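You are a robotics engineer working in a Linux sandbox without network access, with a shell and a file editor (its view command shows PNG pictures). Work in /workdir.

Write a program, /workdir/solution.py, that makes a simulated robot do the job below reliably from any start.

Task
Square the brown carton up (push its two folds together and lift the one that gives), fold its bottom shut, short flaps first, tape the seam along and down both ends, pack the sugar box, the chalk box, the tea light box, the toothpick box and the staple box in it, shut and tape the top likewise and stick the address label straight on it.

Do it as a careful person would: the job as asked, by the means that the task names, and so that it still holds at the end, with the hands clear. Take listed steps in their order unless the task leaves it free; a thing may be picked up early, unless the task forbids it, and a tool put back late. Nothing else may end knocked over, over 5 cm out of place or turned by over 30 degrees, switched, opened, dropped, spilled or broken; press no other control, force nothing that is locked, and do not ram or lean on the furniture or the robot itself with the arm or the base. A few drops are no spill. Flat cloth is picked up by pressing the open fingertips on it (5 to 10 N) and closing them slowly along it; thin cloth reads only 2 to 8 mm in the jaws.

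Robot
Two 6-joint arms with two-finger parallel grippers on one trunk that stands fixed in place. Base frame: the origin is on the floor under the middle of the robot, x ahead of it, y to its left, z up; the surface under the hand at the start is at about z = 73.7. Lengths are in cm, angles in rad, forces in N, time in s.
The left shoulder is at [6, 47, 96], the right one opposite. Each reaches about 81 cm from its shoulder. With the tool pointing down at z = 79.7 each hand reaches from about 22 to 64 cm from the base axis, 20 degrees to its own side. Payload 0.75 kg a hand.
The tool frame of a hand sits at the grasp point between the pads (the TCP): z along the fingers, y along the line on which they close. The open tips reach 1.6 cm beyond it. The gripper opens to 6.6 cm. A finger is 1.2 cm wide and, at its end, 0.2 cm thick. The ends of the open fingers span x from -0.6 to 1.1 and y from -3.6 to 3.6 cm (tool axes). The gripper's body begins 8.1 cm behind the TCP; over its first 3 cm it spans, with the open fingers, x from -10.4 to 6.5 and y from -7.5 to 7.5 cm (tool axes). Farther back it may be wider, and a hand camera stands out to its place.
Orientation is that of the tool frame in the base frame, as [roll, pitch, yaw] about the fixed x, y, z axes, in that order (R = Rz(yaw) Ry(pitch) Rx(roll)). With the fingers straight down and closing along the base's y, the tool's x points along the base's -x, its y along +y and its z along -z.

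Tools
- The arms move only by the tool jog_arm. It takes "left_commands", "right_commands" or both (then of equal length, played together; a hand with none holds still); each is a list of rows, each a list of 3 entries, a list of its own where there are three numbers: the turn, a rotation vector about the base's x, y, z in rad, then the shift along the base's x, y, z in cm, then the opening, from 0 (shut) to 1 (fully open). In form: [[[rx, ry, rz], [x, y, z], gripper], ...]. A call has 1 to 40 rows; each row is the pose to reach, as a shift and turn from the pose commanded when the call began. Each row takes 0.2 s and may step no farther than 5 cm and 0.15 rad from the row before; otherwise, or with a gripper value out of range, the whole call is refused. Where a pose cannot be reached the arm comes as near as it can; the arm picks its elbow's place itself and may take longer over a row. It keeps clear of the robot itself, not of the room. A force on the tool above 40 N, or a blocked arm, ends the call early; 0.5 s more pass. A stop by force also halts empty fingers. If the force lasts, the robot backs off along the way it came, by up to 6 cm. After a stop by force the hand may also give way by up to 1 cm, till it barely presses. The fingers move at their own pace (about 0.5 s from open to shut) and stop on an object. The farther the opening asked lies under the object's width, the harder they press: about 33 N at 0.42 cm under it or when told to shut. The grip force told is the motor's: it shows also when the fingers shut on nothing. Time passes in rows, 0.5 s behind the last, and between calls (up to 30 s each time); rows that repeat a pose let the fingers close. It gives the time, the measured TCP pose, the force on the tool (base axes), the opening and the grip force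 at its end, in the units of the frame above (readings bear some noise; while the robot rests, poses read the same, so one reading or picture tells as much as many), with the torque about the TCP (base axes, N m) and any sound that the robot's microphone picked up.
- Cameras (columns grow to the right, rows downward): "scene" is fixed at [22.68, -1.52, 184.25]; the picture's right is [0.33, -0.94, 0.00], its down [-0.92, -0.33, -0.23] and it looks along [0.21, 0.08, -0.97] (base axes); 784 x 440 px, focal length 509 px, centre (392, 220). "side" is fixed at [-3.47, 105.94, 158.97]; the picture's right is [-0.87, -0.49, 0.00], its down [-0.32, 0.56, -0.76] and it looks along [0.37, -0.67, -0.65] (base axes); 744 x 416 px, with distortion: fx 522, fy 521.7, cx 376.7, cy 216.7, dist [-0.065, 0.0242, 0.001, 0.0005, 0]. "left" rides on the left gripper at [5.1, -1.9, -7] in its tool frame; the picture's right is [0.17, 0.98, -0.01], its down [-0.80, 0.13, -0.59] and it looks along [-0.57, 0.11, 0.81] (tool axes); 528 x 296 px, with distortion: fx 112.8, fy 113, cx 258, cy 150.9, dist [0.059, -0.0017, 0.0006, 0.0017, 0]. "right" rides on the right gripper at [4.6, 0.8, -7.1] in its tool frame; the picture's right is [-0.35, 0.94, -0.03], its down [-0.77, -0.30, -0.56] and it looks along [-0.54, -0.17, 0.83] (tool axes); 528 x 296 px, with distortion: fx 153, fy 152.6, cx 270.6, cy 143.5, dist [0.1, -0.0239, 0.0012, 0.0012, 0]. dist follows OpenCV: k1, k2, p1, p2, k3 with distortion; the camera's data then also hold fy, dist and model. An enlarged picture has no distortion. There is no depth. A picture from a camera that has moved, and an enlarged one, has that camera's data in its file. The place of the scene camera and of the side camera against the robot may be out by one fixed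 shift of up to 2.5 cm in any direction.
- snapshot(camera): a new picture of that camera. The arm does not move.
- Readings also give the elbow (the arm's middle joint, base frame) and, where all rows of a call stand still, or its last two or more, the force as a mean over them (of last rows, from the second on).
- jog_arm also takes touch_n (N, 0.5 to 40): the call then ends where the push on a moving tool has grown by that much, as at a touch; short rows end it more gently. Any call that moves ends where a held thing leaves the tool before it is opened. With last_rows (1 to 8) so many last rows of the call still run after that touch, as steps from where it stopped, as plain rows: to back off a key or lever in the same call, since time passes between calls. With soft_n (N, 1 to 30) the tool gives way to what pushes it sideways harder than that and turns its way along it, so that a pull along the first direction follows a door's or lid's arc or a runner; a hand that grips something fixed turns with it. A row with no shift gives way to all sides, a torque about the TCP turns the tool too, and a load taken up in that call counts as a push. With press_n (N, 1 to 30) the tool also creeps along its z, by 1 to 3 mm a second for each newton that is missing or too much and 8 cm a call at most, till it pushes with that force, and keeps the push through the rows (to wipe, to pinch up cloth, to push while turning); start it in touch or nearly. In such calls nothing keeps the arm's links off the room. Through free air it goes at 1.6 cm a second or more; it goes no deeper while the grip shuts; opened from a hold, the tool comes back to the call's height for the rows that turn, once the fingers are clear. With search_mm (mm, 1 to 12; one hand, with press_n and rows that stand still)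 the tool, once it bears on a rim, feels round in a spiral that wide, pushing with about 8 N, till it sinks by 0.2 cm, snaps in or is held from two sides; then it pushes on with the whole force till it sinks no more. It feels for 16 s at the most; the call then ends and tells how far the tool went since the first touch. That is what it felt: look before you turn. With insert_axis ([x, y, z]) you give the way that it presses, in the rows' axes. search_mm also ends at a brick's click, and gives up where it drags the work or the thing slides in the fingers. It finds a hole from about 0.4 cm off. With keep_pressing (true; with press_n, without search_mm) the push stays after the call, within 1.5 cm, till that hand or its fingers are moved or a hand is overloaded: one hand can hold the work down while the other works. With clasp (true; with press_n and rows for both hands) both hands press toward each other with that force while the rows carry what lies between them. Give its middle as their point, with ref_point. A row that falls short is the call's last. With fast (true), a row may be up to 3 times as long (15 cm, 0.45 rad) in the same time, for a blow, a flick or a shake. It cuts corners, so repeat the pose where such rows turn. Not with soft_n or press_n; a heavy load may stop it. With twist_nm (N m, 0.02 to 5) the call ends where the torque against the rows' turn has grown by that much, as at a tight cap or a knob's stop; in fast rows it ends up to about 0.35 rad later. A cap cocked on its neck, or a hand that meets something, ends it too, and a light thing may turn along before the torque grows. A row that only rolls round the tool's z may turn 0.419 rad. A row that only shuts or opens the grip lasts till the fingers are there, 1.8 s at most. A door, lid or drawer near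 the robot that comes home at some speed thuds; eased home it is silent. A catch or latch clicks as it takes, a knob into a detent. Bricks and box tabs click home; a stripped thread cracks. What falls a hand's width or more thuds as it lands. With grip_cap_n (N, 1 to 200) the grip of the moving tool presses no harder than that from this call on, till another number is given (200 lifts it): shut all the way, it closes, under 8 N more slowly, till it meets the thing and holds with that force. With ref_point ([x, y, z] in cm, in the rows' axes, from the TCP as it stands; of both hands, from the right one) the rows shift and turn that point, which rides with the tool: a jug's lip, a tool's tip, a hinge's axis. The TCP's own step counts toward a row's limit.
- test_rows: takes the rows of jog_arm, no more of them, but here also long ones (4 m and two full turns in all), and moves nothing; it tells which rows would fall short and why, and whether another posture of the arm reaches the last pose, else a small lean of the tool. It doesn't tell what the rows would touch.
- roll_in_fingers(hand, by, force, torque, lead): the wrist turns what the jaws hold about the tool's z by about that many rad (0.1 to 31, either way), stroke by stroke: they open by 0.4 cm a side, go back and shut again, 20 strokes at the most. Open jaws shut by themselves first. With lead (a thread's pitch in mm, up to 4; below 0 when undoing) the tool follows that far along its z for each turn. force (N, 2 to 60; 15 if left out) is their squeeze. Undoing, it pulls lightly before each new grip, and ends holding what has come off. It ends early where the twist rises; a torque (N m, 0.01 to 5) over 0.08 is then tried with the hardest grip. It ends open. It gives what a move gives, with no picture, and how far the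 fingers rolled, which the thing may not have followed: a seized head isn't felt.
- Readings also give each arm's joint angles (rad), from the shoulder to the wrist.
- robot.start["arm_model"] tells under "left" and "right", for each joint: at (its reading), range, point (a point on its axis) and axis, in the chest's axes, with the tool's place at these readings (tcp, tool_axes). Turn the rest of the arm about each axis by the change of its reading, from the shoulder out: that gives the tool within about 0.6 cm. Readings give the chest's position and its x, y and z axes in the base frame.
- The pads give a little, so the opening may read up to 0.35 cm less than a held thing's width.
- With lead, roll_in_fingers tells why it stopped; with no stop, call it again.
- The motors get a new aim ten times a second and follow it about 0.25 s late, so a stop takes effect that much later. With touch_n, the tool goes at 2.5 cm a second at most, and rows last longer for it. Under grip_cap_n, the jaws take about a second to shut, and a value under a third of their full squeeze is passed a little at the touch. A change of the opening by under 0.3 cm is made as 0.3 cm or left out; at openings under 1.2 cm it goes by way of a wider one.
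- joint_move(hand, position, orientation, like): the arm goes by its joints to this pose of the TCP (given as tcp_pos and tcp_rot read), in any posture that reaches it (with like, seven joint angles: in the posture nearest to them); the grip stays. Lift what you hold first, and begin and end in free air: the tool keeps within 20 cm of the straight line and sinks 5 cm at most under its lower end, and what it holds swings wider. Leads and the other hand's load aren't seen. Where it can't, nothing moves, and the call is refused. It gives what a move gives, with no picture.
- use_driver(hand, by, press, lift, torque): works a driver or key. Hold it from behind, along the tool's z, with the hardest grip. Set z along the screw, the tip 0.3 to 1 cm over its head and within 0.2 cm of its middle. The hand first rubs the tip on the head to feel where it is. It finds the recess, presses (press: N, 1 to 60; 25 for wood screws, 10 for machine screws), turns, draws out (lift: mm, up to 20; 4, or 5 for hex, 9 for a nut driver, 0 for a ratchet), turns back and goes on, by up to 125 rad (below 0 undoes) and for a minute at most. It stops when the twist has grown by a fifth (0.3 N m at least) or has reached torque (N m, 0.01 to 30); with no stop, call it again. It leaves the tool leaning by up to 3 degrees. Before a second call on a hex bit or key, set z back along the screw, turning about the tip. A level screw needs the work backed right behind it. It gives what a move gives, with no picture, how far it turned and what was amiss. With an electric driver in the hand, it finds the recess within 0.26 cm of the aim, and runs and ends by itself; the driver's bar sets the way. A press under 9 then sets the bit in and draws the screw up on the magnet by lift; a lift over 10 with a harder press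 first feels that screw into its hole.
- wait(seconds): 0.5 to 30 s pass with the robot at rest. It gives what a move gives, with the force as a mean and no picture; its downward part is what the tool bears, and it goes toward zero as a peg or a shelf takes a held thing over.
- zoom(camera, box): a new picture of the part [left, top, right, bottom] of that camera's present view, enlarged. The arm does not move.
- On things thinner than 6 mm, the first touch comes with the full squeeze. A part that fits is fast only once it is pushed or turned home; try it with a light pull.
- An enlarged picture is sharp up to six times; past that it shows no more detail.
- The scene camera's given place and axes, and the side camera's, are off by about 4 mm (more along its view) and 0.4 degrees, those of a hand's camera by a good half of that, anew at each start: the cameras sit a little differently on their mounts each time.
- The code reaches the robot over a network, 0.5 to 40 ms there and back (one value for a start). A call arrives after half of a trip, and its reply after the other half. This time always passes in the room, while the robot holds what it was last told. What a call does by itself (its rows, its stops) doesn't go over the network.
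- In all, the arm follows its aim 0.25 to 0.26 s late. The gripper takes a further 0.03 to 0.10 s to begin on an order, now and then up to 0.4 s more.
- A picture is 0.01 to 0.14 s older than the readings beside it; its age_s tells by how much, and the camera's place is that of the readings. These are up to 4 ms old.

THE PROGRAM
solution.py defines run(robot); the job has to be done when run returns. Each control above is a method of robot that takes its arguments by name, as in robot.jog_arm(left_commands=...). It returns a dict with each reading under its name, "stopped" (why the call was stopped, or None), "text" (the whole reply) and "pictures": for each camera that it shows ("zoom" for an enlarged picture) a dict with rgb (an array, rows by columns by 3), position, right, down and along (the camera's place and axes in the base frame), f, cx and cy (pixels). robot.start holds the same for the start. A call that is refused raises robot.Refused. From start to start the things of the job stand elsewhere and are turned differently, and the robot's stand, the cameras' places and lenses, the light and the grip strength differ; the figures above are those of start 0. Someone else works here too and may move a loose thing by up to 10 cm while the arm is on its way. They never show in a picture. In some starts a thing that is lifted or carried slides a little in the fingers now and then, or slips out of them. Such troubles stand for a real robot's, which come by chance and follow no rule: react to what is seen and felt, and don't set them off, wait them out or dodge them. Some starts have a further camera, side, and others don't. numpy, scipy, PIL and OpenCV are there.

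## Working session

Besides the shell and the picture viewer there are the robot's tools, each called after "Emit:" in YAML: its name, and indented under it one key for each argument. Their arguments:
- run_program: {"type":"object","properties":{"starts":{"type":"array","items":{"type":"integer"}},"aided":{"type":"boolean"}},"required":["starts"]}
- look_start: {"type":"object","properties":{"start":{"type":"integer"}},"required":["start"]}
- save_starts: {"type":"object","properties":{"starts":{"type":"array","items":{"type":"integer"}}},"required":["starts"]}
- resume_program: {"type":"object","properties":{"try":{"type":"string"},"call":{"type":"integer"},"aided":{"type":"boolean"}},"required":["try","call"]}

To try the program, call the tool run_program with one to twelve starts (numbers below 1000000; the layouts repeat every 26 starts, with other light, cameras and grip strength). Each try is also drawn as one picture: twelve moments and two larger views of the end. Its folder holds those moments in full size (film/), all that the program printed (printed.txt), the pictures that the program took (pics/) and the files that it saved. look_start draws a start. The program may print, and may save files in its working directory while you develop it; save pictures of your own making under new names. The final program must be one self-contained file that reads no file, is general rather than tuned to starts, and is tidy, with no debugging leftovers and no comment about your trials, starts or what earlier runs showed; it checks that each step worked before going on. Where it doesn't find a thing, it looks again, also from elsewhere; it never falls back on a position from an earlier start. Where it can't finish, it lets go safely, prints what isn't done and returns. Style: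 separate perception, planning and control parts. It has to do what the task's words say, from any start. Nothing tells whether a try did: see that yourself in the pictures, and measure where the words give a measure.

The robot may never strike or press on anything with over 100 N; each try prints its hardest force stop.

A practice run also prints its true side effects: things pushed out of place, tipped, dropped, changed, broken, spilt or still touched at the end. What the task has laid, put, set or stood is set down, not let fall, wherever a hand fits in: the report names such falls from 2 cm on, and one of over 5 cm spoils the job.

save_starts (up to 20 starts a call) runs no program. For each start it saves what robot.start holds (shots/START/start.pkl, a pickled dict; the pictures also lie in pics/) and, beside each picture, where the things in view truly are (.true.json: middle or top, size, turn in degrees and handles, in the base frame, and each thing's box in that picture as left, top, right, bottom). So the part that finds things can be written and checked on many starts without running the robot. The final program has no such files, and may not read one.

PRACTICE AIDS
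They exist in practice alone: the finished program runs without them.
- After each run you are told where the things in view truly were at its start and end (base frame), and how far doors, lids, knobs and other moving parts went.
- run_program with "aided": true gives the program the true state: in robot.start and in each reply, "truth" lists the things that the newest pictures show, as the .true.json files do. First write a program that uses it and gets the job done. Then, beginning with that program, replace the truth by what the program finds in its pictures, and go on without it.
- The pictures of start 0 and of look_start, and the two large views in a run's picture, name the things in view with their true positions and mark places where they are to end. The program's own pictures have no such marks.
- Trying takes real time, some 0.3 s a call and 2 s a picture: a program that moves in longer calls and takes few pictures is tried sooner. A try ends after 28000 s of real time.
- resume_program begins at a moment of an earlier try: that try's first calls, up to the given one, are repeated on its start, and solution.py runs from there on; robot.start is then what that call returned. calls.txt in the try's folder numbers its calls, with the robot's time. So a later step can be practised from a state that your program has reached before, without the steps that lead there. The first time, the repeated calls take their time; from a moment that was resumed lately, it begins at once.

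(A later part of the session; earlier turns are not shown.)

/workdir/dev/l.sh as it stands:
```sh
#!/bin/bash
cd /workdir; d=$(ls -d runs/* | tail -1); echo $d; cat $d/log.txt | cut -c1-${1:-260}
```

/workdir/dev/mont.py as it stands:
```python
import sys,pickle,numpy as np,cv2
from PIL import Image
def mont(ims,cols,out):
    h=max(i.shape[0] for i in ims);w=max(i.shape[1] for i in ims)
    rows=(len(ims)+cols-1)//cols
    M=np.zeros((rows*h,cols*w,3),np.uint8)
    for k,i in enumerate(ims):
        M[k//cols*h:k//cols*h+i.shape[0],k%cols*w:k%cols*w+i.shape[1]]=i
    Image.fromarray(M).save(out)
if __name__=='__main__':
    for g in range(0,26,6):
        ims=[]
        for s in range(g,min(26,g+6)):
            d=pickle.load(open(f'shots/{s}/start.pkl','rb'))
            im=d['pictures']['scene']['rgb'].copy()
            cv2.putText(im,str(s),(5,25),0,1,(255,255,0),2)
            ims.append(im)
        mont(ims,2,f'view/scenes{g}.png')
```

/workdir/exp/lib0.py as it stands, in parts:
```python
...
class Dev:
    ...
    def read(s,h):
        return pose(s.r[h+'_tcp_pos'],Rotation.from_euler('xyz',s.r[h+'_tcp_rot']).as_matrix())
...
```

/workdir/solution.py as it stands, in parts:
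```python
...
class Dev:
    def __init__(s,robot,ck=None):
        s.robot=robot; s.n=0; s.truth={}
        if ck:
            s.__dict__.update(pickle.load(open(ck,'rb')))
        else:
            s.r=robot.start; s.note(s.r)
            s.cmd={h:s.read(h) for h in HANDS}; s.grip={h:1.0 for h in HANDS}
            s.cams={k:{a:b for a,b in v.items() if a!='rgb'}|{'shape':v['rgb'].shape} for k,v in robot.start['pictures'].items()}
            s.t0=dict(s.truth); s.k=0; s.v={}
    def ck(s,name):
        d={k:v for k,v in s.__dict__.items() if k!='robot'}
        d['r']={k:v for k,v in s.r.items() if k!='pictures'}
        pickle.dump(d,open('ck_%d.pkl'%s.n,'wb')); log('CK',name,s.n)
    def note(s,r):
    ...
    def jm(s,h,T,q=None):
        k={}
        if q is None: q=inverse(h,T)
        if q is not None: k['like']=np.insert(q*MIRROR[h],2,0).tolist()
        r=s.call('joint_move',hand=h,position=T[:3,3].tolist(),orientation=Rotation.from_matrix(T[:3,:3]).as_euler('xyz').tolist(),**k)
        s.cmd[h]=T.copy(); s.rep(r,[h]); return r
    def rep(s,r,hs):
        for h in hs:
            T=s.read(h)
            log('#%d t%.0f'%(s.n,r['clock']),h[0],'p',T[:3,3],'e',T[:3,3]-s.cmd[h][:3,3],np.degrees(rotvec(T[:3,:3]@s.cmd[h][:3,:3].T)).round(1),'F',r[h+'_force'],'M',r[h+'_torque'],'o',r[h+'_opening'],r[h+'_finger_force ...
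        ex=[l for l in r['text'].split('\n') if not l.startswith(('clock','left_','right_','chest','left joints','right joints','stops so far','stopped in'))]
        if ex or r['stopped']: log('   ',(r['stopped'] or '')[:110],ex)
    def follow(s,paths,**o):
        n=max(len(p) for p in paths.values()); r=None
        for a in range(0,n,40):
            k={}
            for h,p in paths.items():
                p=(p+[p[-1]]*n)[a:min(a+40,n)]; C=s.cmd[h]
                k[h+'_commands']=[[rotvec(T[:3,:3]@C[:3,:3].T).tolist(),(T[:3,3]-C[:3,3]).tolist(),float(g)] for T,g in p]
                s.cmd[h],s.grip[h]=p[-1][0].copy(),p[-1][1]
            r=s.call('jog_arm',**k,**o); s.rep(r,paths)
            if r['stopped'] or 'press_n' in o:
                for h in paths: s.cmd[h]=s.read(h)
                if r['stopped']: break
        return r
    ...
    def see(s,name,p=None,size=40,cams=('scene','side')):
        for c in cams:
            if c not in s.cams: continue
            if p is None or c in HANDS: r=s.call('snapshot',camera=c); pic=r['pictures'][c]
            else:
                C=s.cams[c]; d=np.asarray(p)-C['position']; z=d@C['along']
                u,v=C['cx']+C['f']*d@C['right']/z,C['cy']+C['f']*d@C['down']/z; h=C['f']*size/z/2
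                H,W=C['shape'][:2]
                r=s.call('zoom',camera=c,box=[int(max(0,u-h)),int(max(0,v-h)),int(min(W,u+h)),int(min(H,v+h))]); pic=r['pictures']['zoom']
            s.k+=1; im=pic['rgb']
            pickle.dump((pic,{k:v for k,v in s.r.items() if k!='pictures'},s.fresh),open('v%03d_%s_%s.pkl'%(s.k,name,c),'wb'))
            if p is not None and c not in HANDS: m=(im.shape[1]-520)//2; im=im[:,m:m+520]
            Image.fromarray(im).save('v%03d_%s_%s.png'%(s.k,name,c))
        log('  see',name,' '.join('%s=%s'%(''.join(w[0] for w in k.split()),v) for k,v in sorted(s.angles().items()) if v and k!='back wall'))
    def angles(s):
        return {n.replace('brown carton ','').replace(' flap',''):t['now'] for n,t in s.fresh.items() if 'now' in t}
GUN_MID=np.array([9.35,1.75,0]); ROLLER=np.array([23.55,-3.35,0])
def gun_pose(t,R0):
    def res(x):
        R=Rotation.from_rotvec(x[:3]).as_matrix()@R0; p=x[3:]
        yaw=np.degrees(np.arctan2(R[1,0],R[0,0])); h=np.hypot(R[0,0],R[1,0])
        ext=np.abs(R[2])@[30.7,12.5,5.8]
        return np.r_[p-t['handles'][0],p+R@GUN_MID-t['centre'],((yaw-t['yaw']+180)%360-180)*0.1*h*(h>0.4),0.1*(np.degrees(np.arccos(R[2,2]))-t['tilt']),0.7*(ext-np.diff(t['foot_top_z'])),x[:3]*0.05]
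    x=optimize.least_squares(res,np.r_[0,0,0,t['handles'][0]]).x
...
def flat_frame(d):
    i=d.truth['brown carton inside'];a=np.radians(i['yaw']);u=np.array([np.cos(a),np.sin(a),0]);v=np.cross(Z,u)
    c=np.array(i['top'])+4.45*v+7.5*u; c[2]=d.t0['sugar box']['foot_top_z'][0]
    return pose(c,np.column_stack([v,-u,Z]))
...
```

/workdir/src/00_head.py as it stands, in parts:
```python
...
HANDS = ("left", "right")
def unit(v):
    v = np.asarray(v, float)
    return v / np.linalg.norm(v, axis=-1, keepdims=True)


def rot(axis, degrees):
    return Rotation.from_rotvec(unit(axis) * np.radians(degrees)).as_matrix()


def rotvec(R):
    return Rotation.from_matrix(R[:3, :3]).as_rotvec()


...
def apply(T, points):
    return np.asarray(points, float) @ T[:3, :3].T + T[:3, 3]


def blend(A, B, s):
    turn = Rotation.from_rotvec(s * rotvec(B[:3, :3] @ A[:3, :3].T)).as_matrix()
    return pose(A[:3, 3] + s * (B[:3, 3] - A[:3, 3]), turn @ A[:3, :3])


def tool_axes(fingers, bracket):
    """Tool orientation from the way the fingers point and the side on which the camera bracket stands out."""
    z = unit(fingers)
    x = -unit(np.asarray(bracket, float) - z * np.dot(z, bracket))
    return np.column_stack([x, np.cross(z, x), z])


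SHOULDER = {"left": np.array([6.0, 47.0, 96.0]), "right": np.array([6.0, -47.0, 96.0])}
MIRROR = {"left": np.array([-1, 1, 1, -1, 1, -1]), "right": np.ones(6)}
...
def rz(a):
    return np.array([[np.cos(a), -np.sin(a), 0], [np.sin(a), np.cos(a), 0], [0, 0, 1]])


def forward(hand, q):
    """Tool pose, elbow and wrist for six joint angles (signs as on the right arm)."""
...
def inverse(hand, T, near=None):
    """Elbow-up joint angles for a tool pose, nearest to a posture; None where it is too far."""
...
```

```bash
cd /workdir
cat > src/10_arms.py <<'E'


class Halt(Exception):
    """A step has failed."""


TIP = np.array([0.25, 0.0, 1.6])
FULL_OPENING = 6.6
JOINT_SAG = np.array([0.0, -0.010, -0.005, 0.0, 0.0, 0.0])
JOINT_DRAG = np.array([0.002, 0.005, 0.004, 0.003, 0.003, 0.003])
JOINT_STIFFNESS = np.array([65.0, 360.0, 300.0, 25.0, 140.0, 14.0])


def at(point, R, held=TIP):
    """Tool pose that puts a point of the tool, by default the fingertips, at a place."""
    return pose(np.asarray(point, float) - R @ held, R)


def tip_jacobian(hand, q):
    """Metres of fingertip travel for each radian of each joint."""
    tips = [apply(forward(hand, q + step)[0], TIP) for step in np.vstack([np.zeros(6), 1e-5 * np.eye(6)])]
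    return (np.array(tips[1:]) - tips[0]).T * 1e3


class Arms:
    """Moves the hands to absolute poses, allowing for the sag, friction and softness of the joints."""

    def __init__(self, robot):
        self.robot, self.reading = robot, robot.start
        self.aim, self.sent, self.drag, self.push = {}, {}, {}, {}
        self.trim = {hand: np.zeros(6) for hand in HANDS}
        self.gap = {hand: FULL_OPENING for hand in HANDS}
        for hand in HANDS:
            self.restart(hand, self.pose(hand))

    def restart(self, hand, T):
        self.aim[hand], self.sent[hand] = T.copy(), T.copy()
        self.drag[hand], self.push[hand] = np.zeros(6), np.zeros(3)

    def call(self, control, **arguments):
        self.reading = getattr(self.robot, control)(**arguments)

    def pose(self, hand):
        return pose(self.reading[hand + "_tcp_pos"], Rotation.from_euler("xyz", self.reading[hand + "_tcp_rot"]).as_matrix())

    def tip(self, hand):
        return apply(self.pose(hand), TIP)

    def joints(self, hand):
        return np.delete(self.reading[hand + "_joint angles"], 2) * MIRROR[hand]

    def opening(self, hand):
        return self.reading[hand + "_opening"]

    def swing(self, hand, T):
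        """Goes by the joints, through free air, into the elbow-up posture."""
        self.call("joint_move", hand=hand, position=T[:3, 3].tolist(),
                  orientation=Rotation.from_matrix(T[:3, :3]).as_euler("xyz").tolist(),
                  like=np.insert(inverse(hand, T) * MIRROR[hand], 2, 0).tolist())
        self.restart(hand, T)
        self.trim[hand] = np.zeros(6)

    def commands(self, hand, path, pushes):
        """The poses to command so that the hand follows a path and pushes with the given forces."""
        poses, before = [], inverse(hand, self.aim[hand], self.joints(hand))
        for T, push in zip(path, pushes):
            q = inverse(hand, T, before)
            if q is None:
                raise Halt(f"the {hand} hand cannot reach {T[:3, 3].round()}")
            self.drag[hand] = np.clip(self.drag[hand] + 2 * (q - before), -JOINT_DRAG, JOINT_DRAG)
            load = tip_jacobian(hand, q).T @ push / JOINT_STIFFNESS if push.any() else 0
            poses.append(forward(hand, q + JOINT_SAG + self.drag[hand] + self.trim[hand] + load)[0])
            before = q
        return poses

    def move(self, left=None, right=None, gap=None, push=None, speed=15.0, turn=32.0, hold=0, **options):
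        """Moves the hands together through a pose or a list of poses each. True if the robot stopped the call.

        gap gives new finger openings in cm, push the forces that the fingertips build up on the way, both by hand.
        """
        gap, push = gap or {}, push or {}
        goals = {hand: [T] if isinstance(T, np.ndarray) else list(T) for hand, T in zip(HANDS, (left, right)) if T is not None}
        legs = max(map(len, goals.values()), default=1)
        for hand in (*gap, *push):
            goals.setdefault(hand, [self.aim[hand]] * legs)
        self.gap.update(gap)
        ramp = max([np.linalg.norm(push[hand] - self.push[hand]) / 3 for hand in push], default=0) / legs
        paths = {hand: [self.aim[hand]] for hand in goals}
        for leg in range(legs):
            ends = {hand: (paths[hand][-1], goals[hand][leg]) for hand in goals}
            rows = int(np.ceil(max(1, ramp, *(travel_time(A, B, speed, turn) / 0.2 - 1e-6 for A, B in ends.values()))))
            for hand, (A, B) in ends.items():
                paths[hand] += [blend(A, B, (row + 1) / rows) for row in range(rows)]
        plans = {}
        for hand, path in paths.items():
            pushes = list(np.linspace(self.push[hand], push.get(hand, self.push[hand]), len(path)))
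            plans[hand] = (path[1:] + path[-1:] * hold, pushes[1:] + pushes[-1:] * hold)
        return self.play(plans, options)

    def play(self, plans, options):
        for first in range(0, max(len(path) for path, _ in plans.values()), 40):
            rows = {}
            for hand, (path, pushes) in plans.items():
                path, pushes, origin = path[first:first + 40], pushes[first:first + 40], self.sent[hand]
                poses = self.commands(hand, path, pushes)
                rows[hand + "_commands"] = [[rotvec(T[:3, :3] @ origin[:3, :3].T).tolist(), (T[:3, 3] - origin[:3, 3]).tolist(),
                                             float(np.clip(self.gap[hand] / FULL_OPENING, 0, 1))] for T in poses]
                self.aim[hand], self.sent[hand], self.push[hand] = path[-1], poses[-1], pushes[-1]
            self.call("jog_arm", **rows, **options)
            short = "out of reach" in self.reading["text"]
            if self.reading["stopped"] or short:
                for hand in plans:
                    self.restart(hand, self.pose(hand))
                if short:
                    raise Halt("an arm fell short of its pose")
                return True
        return False

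    def go(self, hand, goal=None, gap=None, push=None, **options):
        """move for one hand."""
        return self.move(**{hand: self.aim[hand] if goal is None else goal}, gap=None if gap is None else {hand: gap},
                         push=None if push is None else {hand: np.asarray(push, float)}, **options)

    def shift(self, hand, by, **options):
        return self.go(hand, pose(by) @ self.aim[hand], **options)

    def settle(self, *hands, within=0.12, tries=4):
        """Corrects the commands of hands in free air till they read what is aimed at."""
        for _ in range(tries):
            off = [hand for hand in hands if np.linalg.norm(self.tip(hand) - apply(self.aim[hand], TIP)) > within]
            if not off:
                return
            for hand in off:
                q = self.joints(hand)
                error = inverse(hand, self.aim[hand], q) - inverse(hand, self.pose(hand), q)
                self.trim[hand] = self.trim[hand] + 0.8 * error
                self.drag[hand] = np.clip(self.drag[hand] + 2 * error, -JOINT_DRAG, JOINT_DRAG)
            self.move(**{hand: self.aim[hand] for hand in off})


def travel_time(A, B, speed, turn):
    return max(np.linalg.norm(B[:3, 3] - A[:3, 3]) / speed, np.degrees(np.linalg.norm(rotvec(B[:3, :3] @ A[:3, :3].T))) / turn)
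E
cat > exp/lib1.py <<'E'

import pickle, os
from PIL import Image
np.set_printoptions(precision=2, suppress=True, linewidth=160)
LOG=open('log.txt','a')
def log(*a):
    print(*a,file=LOG,flush=True)
SIDE={'left':1,'right':-1}
class Dev(Arms):
    def __init__(s,robot,ck=None):
        s.robot=robot; s.n=0; s.truth={}
        if ck:
            import glob
            s.__dict__.update(pickle.load(open(glob.glob('/workdir/runs/%s*/ck_%d.pkl'%ck)[0],'rb')))
        else:
            Arms.__init__(s,robot); s.note(robot.start)
            s.cams={k:{a:b for a,b in v.items() if a!='rgb'}|{'shape':v['rgb'].shape} for k,v in robot.start['pictures'].items()}
            s.t0=dict(s.truth); s.k=0; s.v={}
    def ck(s,name):
        d={k:v for k,v in s.__dict__.items() if k!='robot'}
        d['reading']={k:v for k,v in s.reading.items() if k!='pictures'}
        pickle.dump(d,open('ck_%d.pkl'%s.n,'wb')); log('CK',name,s.n)
    def note(s,r):
        s.fresh={t['name']:t for t in r.get('truth',[])}
        s.truth.update(s.fresh)
    def raw(s,name,**k):
        r=getattr(s.robot,name)(**k); s.n+=1; s.note(r); return r
    def call(s,name,**k):
        r=s.reading=s.raw(name,**k)
        hs=[h for h in HANDS if h+'_commands' in k]
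        pickle.dump(dict(n=s.n,hs=hs,aim=dict(s.aim),sent=dict(s.sent),push=dict(s.push),drag=dict(s.drag),trim=dict(s.trim),r={a:b for a,b in r.items() if a not in('pictures','truth')}),open('calls.pkl','ab'))
        for h in hs:
            log('#%d'%s.n,h[0],s.tip(h).round(1),'e',s.tip(h)-apply(s.aim[h],TIP),'%.1f'%np.degrees(np.linalg.norm(rotvec(s.pose(h)[:3,:3]@s.aim[h][:3,:3].T))),'F',np.round(r[h+'_force']).astype(int),'o',r[h+'_opening'])
        ex=[l for l in r['text'].split('\n') if not l.startswith(('clock','left_','right_','chest','left joints','right joints','stops so far','stopped in'))]
        if ex or r['stopped']: log('   ',(r['stopped'] or '')[:90],ex)
    def see(s,name,p=None,size=40,cams=('scene','side')):
        for c in cams:
            if c not in s.cams: continue
            if p is None or c in HANDS: r=s.raw('snapshot',camera=c); pic=r['pictures'][c]
            else:
                C=s.cams[c]; d=np.asarray(p)-C['position']; z=d@C['along']
                u,v=C['cx']+C['f']*d@C['right']/z,C['cy']+C['f']*d@C['down']/z; h=C['f']*size/z/2
                H,W=C['shape'][:2]
                r=s.raw('zoom',camera=c,box=[int(max(0,u-h)),int(max(0,v-h)),int(min(W,u+h)),int(min(H,v+h))]); pic=r['pictures']['zoom']
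            s.k+=1; im=pic['rgb']
            pickle.dump((pic,{k:v for k,v in s.reading.items() if k!='pictures'},s.fresh),open('v%03d_%s_%s.pkl'%(s.k,name,c),'wb'))
            if p is not None and c not in HANDS: m=(im.shape[1]-520)//2; im=im[:,m:m+520]
            Image.fromarray(im).save('v%03d_%s_%s.png'%(s.k,name,c))
        s.state(name)
    def state(s,name=''):
        c=s.fresh.get('brown carton'); i=s.fresh.get('brown carton inside')
        log('  ==',name,' '.join('%s=%s'%(''.join(w[0] for w in k.split()),v) for k,v in sorted(s.angles().items()) if abs(v)>0.4),(c['centre'],c['yaw'],c['tilt']) if c else '',('in',i['top'],i['yaw']) if i and not c else '')
    def angles(s):
        return {n.replace('brown carton ','').replace(' flap',''):t['now'] for n,t in s.fresh.items() if 'now' in t}
def flat_frame(d):
    i=d.truth['brown carton inside'];a=np.radians(i['yaw']);u=np.array([np.cos(a),np.sin(a),0]);v=np.cross(Z,u)
    c=np.array(i['top'])+4.45*v+7.5*u; c[2]=[t for k,t in d.t0.items() if k.endswith('box')][0]['foot_top_z'][0]
    return pose(c,np.column_stack([v,-u,Z]))
E
cat > dev/x.sh <<'E'
#!/bin/bash
# x.sh expfile : build a dev solution.py
cd /workdir; cat src/00_head.py src/10_arms.py exp/lib1.py "$@" > solution.py; python3 -m py_compile solution.py
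E
cat > exp/e12.py <<'E'
def run(robot):
    d=Dev(robot)
    F=d.v['F']=flat_frame(d); Fy=F[:3,1]
    H=lambda h,y,z,t=30:F@at([0,y,z],rot(X,-SIDE[h]*t)@tool_axes(-Z,X))
    for h in ('right','left'): d.swing(h,H(h,SIDE[h]*19,10))
    d.move(**{h:H(h,SIDE[h]*19,1.2) for h in HANDS},gap={h:0 for h in HANDS},hold=2)
    d.settle(*HANDS)
    z0={}
    for h in HANDS:
        d.go(h,H(h,SIDE[h]*19,-1),speed=0.8,touch_n=4)
        z0[h]=d.tip(h)[2]-F[2,3]; log('z0',z0[h])
        d.go(h,H(h,SIDE[h]*19,z0[h]+1.2),speed=4)
    d.v['z0']=z0; zl,zr=z0['left']+0.2,z0['right']+0.72
    d.move(H('left',18.7,zl),H('right',-18.7,zr),speed=3); d.settle(*HANDS,within=0.08)
    d.ck('near')
    d.move(H('left',17.9,zl),H('right',-17.9,zr),speed=2)
    d.see('near',apply(F,[0,0,5]),45,('side',))
    for f in (6,12,18):
        d.move(push={h:-SIDE[h]*Fy*f for h in HANDS},hold=2); d.state()
    for z in (1.5,3,4.5):
        u=unit(Fy*36-Z*(z+0.5))
        d.move(right=H('right',-17.9,zr+z),push={h:-SIDE[h]*u*18 for h in HANDS},speed=2); d.state()
    d.see('lift',apply(F,[0,0,5]),45,('side',))
    d.ck('lift')
E
dev/x.sh exp/e12.py; python3 - <<'E'
import json,glob
print([ [t['now'] for t in json.load(open(glob.glob('/workdir/shots/%d/pics/*scene*.true.json'%k)[0])) if t['name'].endswith(' wall')] for k in range(26)])
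E
```

```text
Traceback (most recent call last):
  File "<stdin>", line 2, in <module>
TypeError: string indices must be integers, not 'str'
```

Emit:
run_program:
  starts: [8]
  aided: true

```text
start 8: the program ran to its end; ended at 28 s after 23 calls; force stops 0; side effects: branch carton is still touched; branch carton right is still touched; branch carton left is still touched; picture: runs/016_start8/film.png
truly, at the start (base frame, cm): brown carton middle [35.6, 12.9, 73.4], turned -95.0 degrees; sugar box middle [36.2, 35.0, 75.0], turned 71.0 degrees; brown carton inside top [31.1, 13.2, 81.0], turned -95.0 degrees; chalk box middle [64.1, 14.6, 74.3], turned -6.0 degrees; tea light box middle [54.4, 24.1, 74.9], turned -22.0 degrees; toothpick box middle [67.4, 27.3, 74.9], turned 80.0 degrees; staple box middle [48.9, 48.4, 74.5], turned 83.0 degrees; address label middle [35.0, -40.8, 80.7], turned -79.0 degrees; brown carton back bottom flap middle [25.5, -1.4, 74.3], turned to 0.0 degrees (shut 90.0, open 0.0); brown carton back wall middle [34.4, -2.1, 74.3], turned to 178.0 degrees (shut 90.0, open 0.0); brown carton front bottom flap middle [26.7, 13.6, 73.4], turned to 0.0 degrees (shut 90.0, open 0.0); brown carton back top flap middle [43.3, -2.8, 74.3], turned to 0.0 degrees (shut 90.0, open 0.0); brown carton left bottom flap middle [27.3, 16.5, 74.0], turned to 0.0 degrees (shut 90.0, open 0.0); brown carton left wall middle [35.8, 15.9, 74.0], turned to 2.0 degrees (shut 90.0, open 0.0); brown carton front top flap middle [44.4, 12.2, 73.4], turned to 0.0 degrees (shut 90.0, open 0.0); brown carton left top flap middle [44.3, 15.2, 74.0], turned to 0.0 degrees (shut 90.0, open 0.0)
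truly, at the end (base frame, cm): brown carton middle [35.8, 12.6, 74.6], turned -96.0 degrees; sugar box middle [36.2, 35.0, 75.0], turned 71.0 degrees; brown carton inside top [31.6, 13.9, 82.3], turned -96.0 degrees; chalk box middle [64.1, 14.6, 74.3], turned -6.0 degrees; tea light box middle [54.4, 24.1, 74.9], turned -22.0 degrees; toothpick box middle [67.4, 27.3, 74.9], turned 80.0 degrees; staple box middle [48.9, 48.4, 74.5], turned 83.0 degrees; address label middle [35.0, -40.8, 80.7], turned -79.0 degrees; brown carton left wall middle [36.2, 15.7, 74.9], turned to 2.1 degrees (shut 90.0, open 0.0); brown carton right wall middle [33.9, -5.2, 76.6], turned to 2.1 degrees (shut 90.0, open 0.0); brown carton back wall middle [34.3, -2.1, 77.0], turned to 177.9 degrees (shut 90.0, open 0.0); brown carton left top flap middle [44.6, 14.8, 74.8], turned to -0.0 degrees (shut 90.0, open 0.0); brown carton left bottom flap middle [27.7, 16.6, 75.1], turned to -0.0 degrees (shut 90.0, open 0.0); brown carton right bottom flap middle [25.5, -4.2, 76.8], turned to 0.4 degrees (shut 90.0, open 0.0); brown carton back top flap middle [43.1, -3.1, 76.8], turned to 0.0 degrees (shut 90.0, open 0.0); brown carton front top flap middle [44.7, 11.7, 74.4], turned to 0.5 degrees (shut 90.0, open 0.0)
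truly, parts that move: brown carton back bottom flap turns from 90 (shut) to 0 (open) degrees: 0 at the start, 0 to 0 on the way, 0 at the end; brown carton back wall turns from 90 (shut) to 0 (open) degrees: 178 at the start, 177.9 to 178 on the way, 177.9 at the end; brown carton front bottom flap turns from 90 (shut) to 0 (open) degrees: 0 at the start, 0 to 0.5 on the way, 0.5 at the end; brown carton back top flap turns from 90 (shut) to 0 (open) degrees: 0 at the start, 0 to 0 on the way, 0 at the end; brown carton left bottom flap turns from 90 (shut) to 0 (open) degrees: 0 at the start, 0 to 0 on the way, -0 at the end; brown carton left wall turns from 90 (shut) to 0 (open) degrees: 2 at the start, 2 to 2.1 on the way, 2.1 at the end; brown carton front top flap turns from 90 (shut) to 0 (open) degrees: 0 at the start, 0 to 0.5 on the way, 0.5 at the end; brown carton left top flap turns from 90 (shut) to 0 (open) degrees: 0 at the start, 0 to 0 on the way, -0 at the end
```

```bash
cd /workdir && dev/l.sh
```

```text
runs/016_start8
#3 l [36.5 24.4 74.5] e [0.   0.09 0.08] 0.3 F [-1  2  2] o 0.0
#3 r [ 33.3 -13.6  74.8] e [ 0.04 -0.01  0.38] 0.3 F [ 0 -1  2] o 0.0
#4 l [36.4 24.3 74.3] e [-0.12  0.04 -0.09] 0.2 F [-3  1  2] o 0.0
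#4 r [ 33.2 -13.5  74.4] e [-0.02  0.08 -0.01] 0.2 F [-2 -1  3] o 0.0
#5 l [36.6 24.3 74.4] e [0.03 0.03 0.02] 0.3 F [-4  2  1] o 0.0
#6 l [36.6 24.2 73.2] e [ 0.09 -0.03  1.05] 0.3 F [-2  2  6] o 0.0
    stopped in row 10 (left hand): the force on the tool changed by as much as was asked; the  []
z0 0.04562177168894266
#7 l [36.9 24.  74.5] e [ 0.37 -0.23  0.06] 0.5 F [ 1 -1 -3] o 0.0
#8 r [ 33.2 -13.5  73.1] e [-0.06  0.05  0.87] 0.2 F [0 1 2] o 0.0
    stopped in row 12 (right hand): the force on the tool changed by as much as was asked; the []
z0 -0.12534208940735425
#9 r [ 33.3 -13.6  73.9] e [ 0.05 -0.05 -0.37] 0.2 F [ 1  2 -4] o 0.0
#10 l [37.  23.9 73.5] e [ 0.5  -0.08  0.03] 0.5 F [-3  2  3] o 0.0
#10 r [ 33.7 -13.2  74.2] e [0.41 0.06 0.4 ] 0.9 F [-3 -1  2] o 0.0
#11 l [36.8 23.9 73.4] e [ 0.32 -0.06 -0.07] 0.4 F [ 3 -1 -2] o 0.0
#11 r [ 33.5 -13.1  74. ] e [0.29 0.17 0.21] 0.9 F [1 0 1] o 0.0
#12 l [36.5 23.9 73.3] e [-0.02 -0.08 -0.13] 0.1 F [ 3 -1 -2] o 0.0
#12 r [ 33.2 -13.3  73.8] e [-0.04 -0.04 -0.  ] 0.5 F [0 0 1] o 0.0
#13 l [36.3 24.  73.3] e [-0.25  0.   -0.17] 0.3 F [ 4 -1 -3] o 0.0
#14 l [36.2 24.1 73.3] e [-0.27  0.09 -0.13] 0.7 F [ 1  0 -3] o 0.0
#14 r [ 33.2 -13.3  73.7] e [-0.05  0.03 -0.08] 0.1 F [-2 -2  2] o 0.0
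CK near 14
#15 l [36.2 23.4 73.4] e [-0.21  0.24 -0.04] 0.4 F [-1  0 -1] o 0.0
#15 r [ 33.4 -12.5  73.6] e [ 0.08  0.01 -0.15] 0.3 F [-2 -2  2] o 0.0
  == near bw=178.0 lw=2.0 ([35.6, 12.9, 73.4], -95.0, 0) 
#17 l [36.2 22.9 73.5] e [-0.25 -0.24  0.05] 0.7 F [-2  6  0] o 0.0
#17 r [ 33.3 -12.3  73.6] e [ 0.02  0.24 -0.18] 0.1 F [-2 -7  3] o 0.0
  ==  bw=178.0 lw=2.0 ([35.6, 12.8, 73.4], -94.0, 0) 
#18 l [36.4 22.9 73.5] e [-0.09 -0.31  0.1 ] 0.8 F [ 1 12  0] o 0.0
#18 r [ 33.4 -12.3  73.6] e [ 0.1   0.23 -0.16] 0.4 F [ -2 -14   2] o 0.0
  ==  bw=178.0 lw=2.0 ([35.8, 12.8, 73.4], -95.0, 0) 
#19 l [36.7 22.8 73.7] e [ 0.3  -0.36  0.21] 2.0 F [ 0 20  1] o 0.0
#19 r [ 33.6 -12.2  73.6] e [ 0.29  0.24 -0.15] 0.7 F [ -2 -21   4] o 0.0
  ==  bw=178.0 fb=0.5 lw=2.0 ([36.1, 12.7, 73.5], -95.0, 1) 
#20 l [36.8 22.8 73.7] e [ 0.33 -0.42  0.26] 2.1 F [ 0 18 -1] o 0.0
#20 r [ 32.9 -12.3  74.3] e [-0.43  0.22 -1.02] 0.9 F [  2 -14  -6] o 0.0
  ==  bw=177.9 fb=0.5 lw=2.1 ([35.9, 12.7, 73.7], -96.0, 1) 
#21 l [36.8 22.8 73.7] e [ 0.32 -0.41  0.25] 2.1 F [-1 18 -1] o 0.0
#21 r [ 33.  -12.2  75.9] e [-0.34  0.27 -0.94] 0.9 F [  2 -14  -5] o 0.0
  ==  bw=177.9 fb=0.5 lw=2.1 ([35.9, 12.7, 74.1], -96.0, 3) 
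#22 l [36.8 22.7 73.7] e [ 0.32 -0.52  0.25] 2.2 F [ 2 17 -2] o 0.0
#22 r [ 32.9 -12.2  77.3] e [-0.44  0.27 -0.95] 1.1 F [  0 -14  -3] o 0.0
  ==  bw=177.9 fb=0.5 ft=0.5 lw=2.1 ([35.8, 12.6, 74.6], -96.0, 6) 
  == lift bw=177.9 fb=0.5 ft=0.5 lw=2.1 ([35.8, 12.6, 74.6], -96.0, 6) 
CK lift 23
```

```bash
cd /workdir && cat > dev/calls.py <<'E'
import sys,pickle,glob
exec(open('/workdir/src/00_head.py').read()+open('/workdir/src/10_arms.py').read())
np.set_printoptions(precision=1,suppress=True,linewidth=190)
def load(run):
    f=open(glob.glob('/workdir/runs/%s*/calls.pkl'%run)[0],'rb');D=[]
    while True:
        try: D.append(pickle.load(f))
        except EOFError: return D
def P(r,h): return pose(r[h+'_tcp_pos'],Rotation.from_euler('xyz',r[h+'_tcp_rot']).as_matrix())
if __name__=='__main__':
  h=sys.argv[2];q0=None
  for x in load(sys.argv[1]):
    if int(sys.argv[3])<=x['n']<=int(sys.argv[4]):
        r=x['r'];qr=np.delete(r[h+'_joint angles'],2)*MIRROR[h];q=inverse(h,P(r,h),qr)
        if q0 is None: q0=q
        print(x['n'],'*' if h in x['hs'] else ' ','%.1f'%r['clock'],'q',(q-q0)*1e3,'cmd',(inverse(h,x['sent'][h],q)-q0)*1e3,'d',((inverse(h,x['sent'][h],q)-q)*1e3).round().astype(int))
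E
python3 dev/calls.py 016 left 3 15
```

```text
3 * 5.4 q [0. 0. 0. 0. 0. 0.] cmd [ -1.3  -0.4 -13.3  -1.7  -0.1  -2.7] d [ -1   0 -13  -2   0  -3]
4 * 6.2 q [-0.   6.3 -0.3 -6.8  2.6  6.9] cmd [ -4.3   3.3 -16.7   2.1   8.  -13.3] d [ -4  -3 -16   9   5 -20]
5 * 6.9 q [ -0.4   5.3  -8.9  14.2   7.8 -19.7] cmd [ -5.3  -1.6 -19.9  11.9   8.5 -23.4] d [ -5  -7 -11  -2   1  -4]
6 * 9.3 q [ -0.6  43.3 -15.7 -29.4  -7.9  29.5] cmd [ -5.3  70.8 -30.3 -71.5 -26.1  75.4] d [ -5  28 -15 -42 -18  46]
7 * 10.3 q [ -8.    5.2 -18.5  20.6  -0.4 -37.8] cmd [ -4.5  -9.5 -11.8  13.5   9.1 -25.3] d [  3 -15   7  -7  10  13]
8   13.2 q [ -8.    5.  -18.   16.5  -0.1 -31.6] cmd [ -4.5  -9.5 -11.8  13.5   9.1 -25.3] d [  3 -15   6  -3   9   6]
9   14.2 q [ -8.1   4.7 -17.2  14.9  -1.2 -31.9] cmd [ -4.5  -9.5 -11.8  13.5   9.1 -25.3] d [  4 -14   5  -1  10   7]
10 * 15.2 q [ -9.8  40.1 -28.9 -13.2 -11.8  -1.7] cmd [-13.8  32.9 -27.  -29.4 -13.   16.1] d [ -4  -7   2 -16  -1  18]
11 * 15.9 q [-11.3  40.1 -21.8 -24.2 -16.6  12.4] cmd [-13.6  20.3  -5.  -46.  -13.7  39.6] d [ -2 -20  17 -22   3  27]
12 * 16.8 q [-11.9  40.7 -14.4 -35.2 -12.6  28.1] cmd [ -9.2  15.6   3.4 -53.8  -4.5  52. ] d [  3 -25  18 -19   8  24]
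13 * 17.5 q [-10.6  39.1  -5.9 -44.4 -12.7  41.4] cmd [ -6.8  11.6   5.8 -50.3  -4.6  51. ] d [  4 -27  12  -6   8  10]
14 * 18.2 q [-10.6  36.7  -6.5 -31.  -12.6  18.4] cmd [ -6.1   8.9  -6.6 -38.5  -4.5  34.8] d [  4 -28   0  -7   8  16]
15 * 19.1 q [-30.2  35.8 -12.4 -33.8 -21.2   6. ] cmd [-32.5  20.  -15.9 -49.4 -16.8  16.8] d [ -2 -16  -3 -16   4  11]
```

```bash
cd /workdir && cat > exp/e12.py <<'E'
def set_height(d,want):
    for _ in range(14):
        e={h:z-d.tip(h)[2] for h,z in want.items()}
        e={h:v for h,v in e.items() if abs(v)>0.05}
        if not e: break
        d.move(**{h:pose(Z*np.sign(v)*max(0.08,0.6*abs(v)))@d.aim[h] for h,v in e.items()})
def waist(d,h,cm):
    S=SHOULDER[h]; a=-SIDE[h]*cm/(d.tip(h)[0]-S[0])
    return pose(S,rz(a))@pose(-S)@d.aim[h]
def run(robot):
    d=Dev(robot,('016',14))
    F=d.v['F']; Fy=F[:3,1]; z0=d.v['z0']
    log(d.joints('left'),d.joints('right'))
    set_height(d,{'left':F[2,3]+z0['left']+0.2,'right':F[2,3]+z0['right']+0.72})
    d.move(**{h:waist(d,h,1.6) for h in HANDS},speed=2)
    d.see('near',apply(F,[0,-18,1]),10,('side',))
    for h in HANDS:
        r=d.raw('zoom',camera=h,box=[180,60,350,160]); Image.fromarray(r['pictures']['zoom']['rgb']).save('v_%s.png'%h)
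    d.ck('touch')
    A={h:pose(d.pose(h)[:3,3],d.aim[h][:3,:3]) for h in HANDS}
    for f,z in ((10,1),(14,1.3),(18,1.6),(22,1.9),(26,2.2),(30,2.5)):
        u=unit(Fy*36-Z*(z+0.5))
        d.move(A['left'],pose(Z*z)@A['right'],push={h:-SIDE[h]*u*f for h in HANDS},speed=2,hold=2); d.state()
    d.see('lift',apply(F,[0,0,5]),45,('side',))
    d.ck('lift')
E
dev/x.sh exp/e12.py
```

```text
(no output)
```

Emit:
resume_program:
  try: "016_start8"
  call: 14
  aided: true

```text
start 8: the program ran to its end; ended at 39 s after 25 calls; force stops 0; side effects: branch carton left is still touched; picture: runs/017_start8/film.png
truly, at the start (base frame, cm): brown carton middle [35.6, 12.9, 73.4], turned -95.0 degrees; sugar box middle [36.2, 35.0, 75.0], turned 71.0 degrees; brown carton inside top [31.1, 13.2, 81.0], turned -95.0 degrees; chalk box middle [64.1, 14.6, 74.3], turned -6.0 degrees; tea light box middle [54.4, 24.1, 74.9], turned -22.0 degrees; toothpick box middle [67.4, 27.3, 74.9], turned 80.0 degrees; staple box middle [48.9, 48.4, 74.5], turned 83.0 degrees; address label middle [35.0, -40.8, 80.7], turned -79.0 degrees; brown carton back bottom flap middle [25.5, -1.4, 74.3], turned to 0.0 degrees (shut 90.0, open 0.0); brown carton back wall middle [34.4, -2.1, 74.3], turned to 178.0 degrees (shut 90.0, open 0.0); brown carton front bottom flap middle [26.7, 13.6, 73.4], turned to 0.0 degrees (shut 90.0, open 0.0); brown carton back top flap middle [43.3, -2.8, 74.3], turned to 0.0 degrees (shut 90.0, open 0.0); brown carton left bottom flap middle [27.3, 16.5, 74.0], turned to 0.0 degrees (shut 90.0, open 0.0); brown carton left wall middle [35.8, 15.9, 74.0], turned to 2.0 degrees (shut 90.0, open 0.0); brown carton front top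 flap middle [44.4, 12.2, 73.4], turned to 0.0 degrees (shut 90.0, open 0.0); brown carton left top flap middle [44.3, 15.2, 74.0], turned to 0.0 degrees (shut 90.0, open 0.0)
truly, at the end (base frame, cm): brown carton middle [36.0, 12.6, 73.6], turned -96.0 degrees; sugar box middle [36.2, 35.0, 75.0], turned 71.0 degrees; brown carton inside top [31.7, 13.1, 81.4], turned -96.0 degrees; chalk box middle [64.1, 14.6, 74.3], turned -6.0 degrees; tea light box middle [54.4, 24.1, 74.9], turned -22.0 degrees; toothpick box middle [67.4, 27.3, 74.9], turned 80.0 degrees; staple box middle [48.9, 48.4, 74.5], turned 83.0 degrees; address label middle [35.0, -40.8, 80.7], turned -79.0 degrees; brown carton left wall middle [36.3, 15.7, 74.7], turned to 5.4 degrees (shut 90.0, open 0.0); brown carton right wall middle [34.3, -5.3, 74.4], turned to 5.4 degrees (shut 90.0, open 0.0); brown carton right bottom flap middle [25.8, -4.4, 74.5], turned to -0.0 degrees (shut 90.0, open 0.0); brown carton back wall middle [34.6, -2.2, 75.5], turned to 174.6 degrees (shut 90.0, open 0.0); brown carton left bottom flap middle [27.9, 16.5, 74.8], turned to 0.0 degrees (shut 90.0, open 0.0); brown carton left top flap middle [44.8, 14.9, 74.6], turned to 0.0 degrees (shut 90.0, open 0.0); brown carton back bottom flap middle [25.8, -1.4, 75.6], turned to 0.0 degrees (shut 90.0, open 0.0); brown carton front bottom flap middle [27.2, 13.5, 73.7], turned to -0.0 degrees (shut 90.0, open 0.0)
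truly, parts that move: brown carton back bottom flap turns from 90 (shut) to 0 (open) degrees: 0 at the start, 0 to 0 on the way, 0 at the end; brown carton back wall turns from 90 (shut) to 0 (open) degrees: 178 at the start, 173.6 to 178 on the way, 174.6 at the end; brown carton front bottom flap turns from 90 (shut) to 0 (open) degrees: 0 at the start, 0 to 0 on the way, -0 at the end; brown carton back top flap turns from 90 (shut) to 0 (open) degrees: 0 at the start, 0 to 0 on the way, 0 at the end; brown carton left bottom flap turns from 90 (shut) to 0 (open) degrees: 0 at the start, 0 to 0 on the way, 0 at the end; brown carton left wall turns from 90 (shut) to 0 (open) degrees: 2 at the start, 2 to 6.3 on the way, 5.4 at the end; brown carton front top flap turns from 90 (shut) to 0 (open) degrees: 0 at the start, 0 to 0 on the way, -0 at the end; brown carton left top flap turns from 90 (shut) to 0 (open) degrees: 0 at the start, 0 to 0 on the way, 0 at the end
```

```bash
cd /workdir && dev/l.sh; dev/v.py c=2 g=0.6 'v*'
```

```text
runs/017_start8
[-0.37  0.53  2.14 -1.05  0.58  0.64] [ 0.71  0.54  2.09  1.28  0.38 -0.39]
#15 l [36.2 24.1 73.4] e [-0.29  0.12 -0.16] 0.7 F [ 0  0 -4] o 0.0
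#15 r [ 33.2 -13.3  73.6] e [-0.08 -0.03 -0.25] 0.4 F [-1 -2  0] o 0.0
#16 l [36.3 24.1 73.4] e [-0.23  0.13 -0.17] 0.7 F [ 0  0 -4] o 0.0
#16 r [ 33.1 -13.5  73.6] e [-0.14 -0.16 -0.42] 0.9 F [-1  0 -1] o 0.0
#17 r [ 33.1 -13.5  73.6] e [-0.14 -0.17 -0.56] 0.9 F [ 0 -1 -2] o 0.0
#18 r [ 33.  -13.5  73.5] e [-0.26 -0.22 -0.72] 1.0 F [ 1  2 -4] o 0.0
#19 r [ 33.  -13.4  73.7] e [-0.2  -0.11 -0.67] 0.8 F [ 2  2 -4] o 0.0
#20 r [ 33.  -13.4  73.7] e [-0.2  -0.11 -0.75] 0.8 F [ 2  2 -4] o 0.0
#21 r [ 33.1 -13.4  73.9] e [-0.13 -0.09 -0.68] 0.7 F [ 1  2 -4] o 0.0
#22 r [ 33.1 -13.3  73.9] e [-0.13 -0.02 -0.56] 0.3 F [ 1  3 -2] o 0.0
#23 r [ 33.1 -13.4  73.9] e [-0.12 -0.11 -0.53] 0.6 F [ 0  0 -1] o 0.0
#24 r [ 33.1 -13.4  73.9] e [-0.14 -0.15 -0.47] 0.7 F [0 0 0] o 0.0
#25 r [ 33.1 -13.4  73.9] e [-0.14 -0.15 -0.39] 0.7 F [-1 -1  1] o 0.0
#26 r [ 33.2 -13.4  73.9] e [-0.1  -0.12 -0.29] 0.6 F [-3 -2  2] o 0.0
#27 r [ 33.2 -13.4  73.9] e [-0.04 -0.08 -0.21] 0.3 F [-1 -1  2] o 0.0
#28 r [ 33.3 -13.3  73.9] e [ 0.08 -0.06 -0.15] 0.4 F [-1 -1  3] o 0.0
#29 l [35.4 23.  73.5] e [ 0.18  0.57 -0.08] 1.0 F [0 3 0] o 0.0
#29 r [ 31.8 -12.2  73.8] e [ 0.59 -0.4  -0.2 ] 1.0 F [ 0 -4  2] o 0.0
  == near bw=178.0 lw=2.0 ([35.5, 12.8, 73.4], -94.0, 0) 
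CK touch 32
#33 l [35.5 22.8 73.6] e [ 0.04 -0.12  0.05] 1.0 F [ 2 10  0] o 0.0
#33 r [ 31.5 -12.3  73.8] e [-0.32 -0.13 -1.02] 2.0 F [ -2 -10   0] o 0.0
  ==  bw=177.9 lw=2.1 rw=2.1 ([35.5, 12.7, 73.4], -95.0, 0) 
#34 l [35.6 22.9 73.6] e [ 0.14 -0.04  0.09] 1.4 F [ 4 17 -1] o 0.0
#34 r [ 31.6 -12.2  74.1] e [-0.21 -0.05 -1.03] 1.8 F [  1 -14  -6] o 0.0
  ==  bw=176.6 lw=3.4 rw=3.4 ([35.6, 12.8, 73.4], -95.0, 0) 
#35 l [35.7 22.9 73.7] e [ 0.3  -0.1   0.13] 1.7 F [ 4 20 -1] o 0.0
#35 r [ 31.6 -12.2  74.5] e [-0.16 -0.04 -0.96] 2.0 F [  2 -17  -3] o 0.0
  ==  bw=175.3 lw=4.7 rw=4.7 ([35.7, 12.7, 73.4], -95.0, 0) 
#36 l [35.8 22.8 73.7] e [ 0.4  -0.18  0.17] 2.1 F [ 3 26  0] o 0.0
#36 r [ 31.6 -12.2  74.6] e [-0.21 -0.06 -1.14] 2.4 F [  2 -22  -4] o 0.0
  ==  bw=174.6 lw=5.4 rw=5.4 ([35.7, 12.7, 73.5], -95.0, 0) 
#37 l [36.  22.7 73.7] e [ 0.54 -0.2   0.21] 2.6 F [ 4 31  0] o 0.0
#37 r [ 31.7 -12.2  74.8] e [-0.12 -0.05 -1.21] 2.8 F [  1 -27  -4] o 0.0
  ==  bw=173.6 lw=6.3 rw=6.3 ([35.9, 12.6, 73.5], -95.0, 0) 
#38 l [36.1 22.8 73.8] e [ 0.69 -0.18  0.23] 2.8 F [2 2 1] o 0.0
#38 r [ 31.8 -12.2  75.1] e [-0.   -0.08 -1.22] 2.6 F [ 0 -2  0] o 0.0
    stopped in row 3 (left hand): the arm was blocked; the commanded pose is now the measured  []
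  ==  bw=174.5 lw=5.4 rw=5.4 ([36.0, 12.6, 73.6], -96.0, 1) 
  == lift bw=174.6 lw=5.4 ([36.0, 12.6, 73.6], -96.0, 1) 
CK lift 39
/workdir/runs/017_start8 4
```

View /workdir/view/a.png

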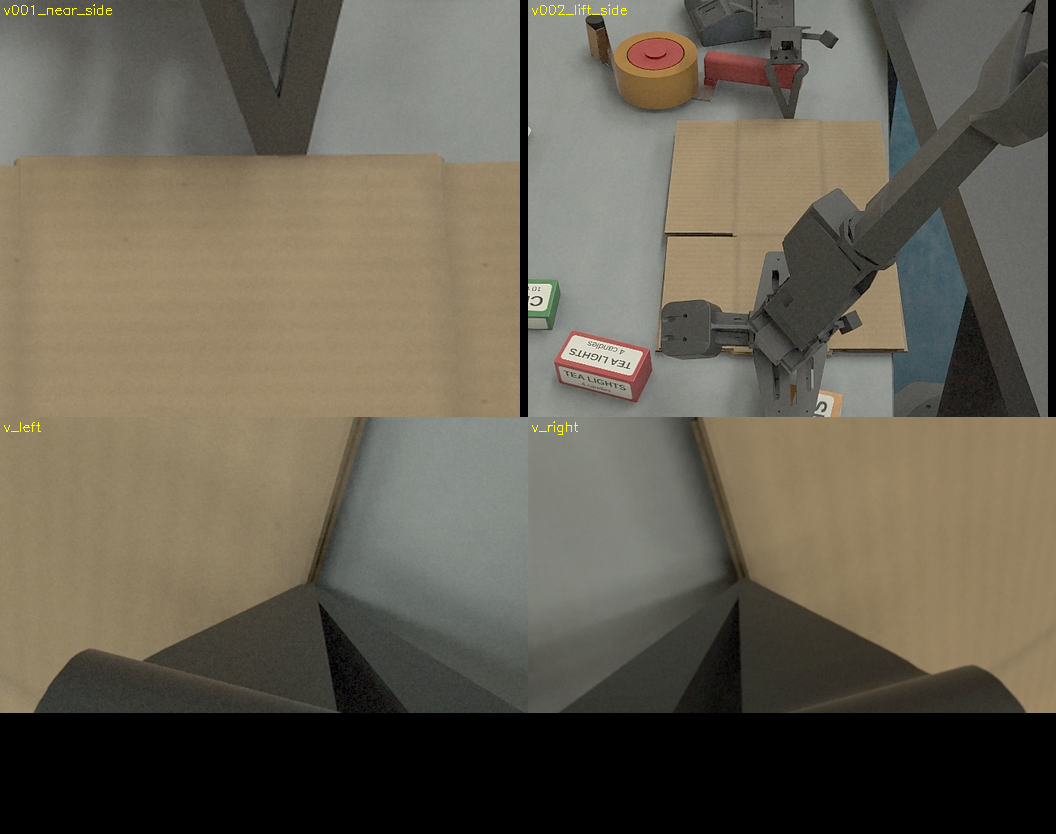

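```bash
cd /workdir
cat > exp/e13.py <<'E'
def run(robot):
    d=Dev(robot,('017',32))
    F=d.v['F']; Fy=F[:3,1]
    A=d.v['A']={h:pose(d.pose(h)[:3,3],d.aim[h][:3,:3]) for h in HANDS}
    cs=lambda th:np.cos(np.radians(th)); sn=lambda th:np.sin(np.radians(th))
    s=lambda th:7.5*min(1,(1-cs(th))/0.5)
    R=lambda th,r=15:pose(Fy*(15-r*cs(th)-s(th))+Z*(r*sn(th)-0.52))@A['right']
    L=lambda th:pose(-Fy*s(th))@A['left']
    def both(th,f):
        u=unit(Fy*(21+15*cs(th))-Z*15*sn(th)); w=Fy*cs(th)-Z*sn(th)
        d.move(L(th),R(th),push={'left':-Fy*f*cs(th),'right':w*f},speed=3); d.state()
    both(2,6); both(6,18); both(22,18); both(30,6); both(45,4); both(60,4)
    d.see('60',apply(F,[0,0,8]),45,('side',)); d.ck('60')
    d.shift('left',Fy*3+Z*2,push=[0,0,0],speed=5); d.shift('left',Fy*25+Z*18)
    def arc(a,b):
        for th in np.linspace(a,b,3)[1:]:
            d.go('right',[R(t) for t in np.linspace(a,th,4)[1:]],push=(Fy*cs(th)-Z*sn(th))*4*sn(th)**3,speed=4); a=th
        d.see('th%d'%b,apply(F,[0,0,8]),45,('side',)); d.ck('th')
    arc(60,90); arc(90,120); arc(120,150); arc(150,120); arc(120,95)
    d.shift('right',Z*3,push=[0,0,0],speed=2,hold=5); d.see('free',apply(F,[0,0,8]),45,('side',)); d.ck('free')
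E
dev/x.sh exp/e13.py
```

```text
(no output)
```

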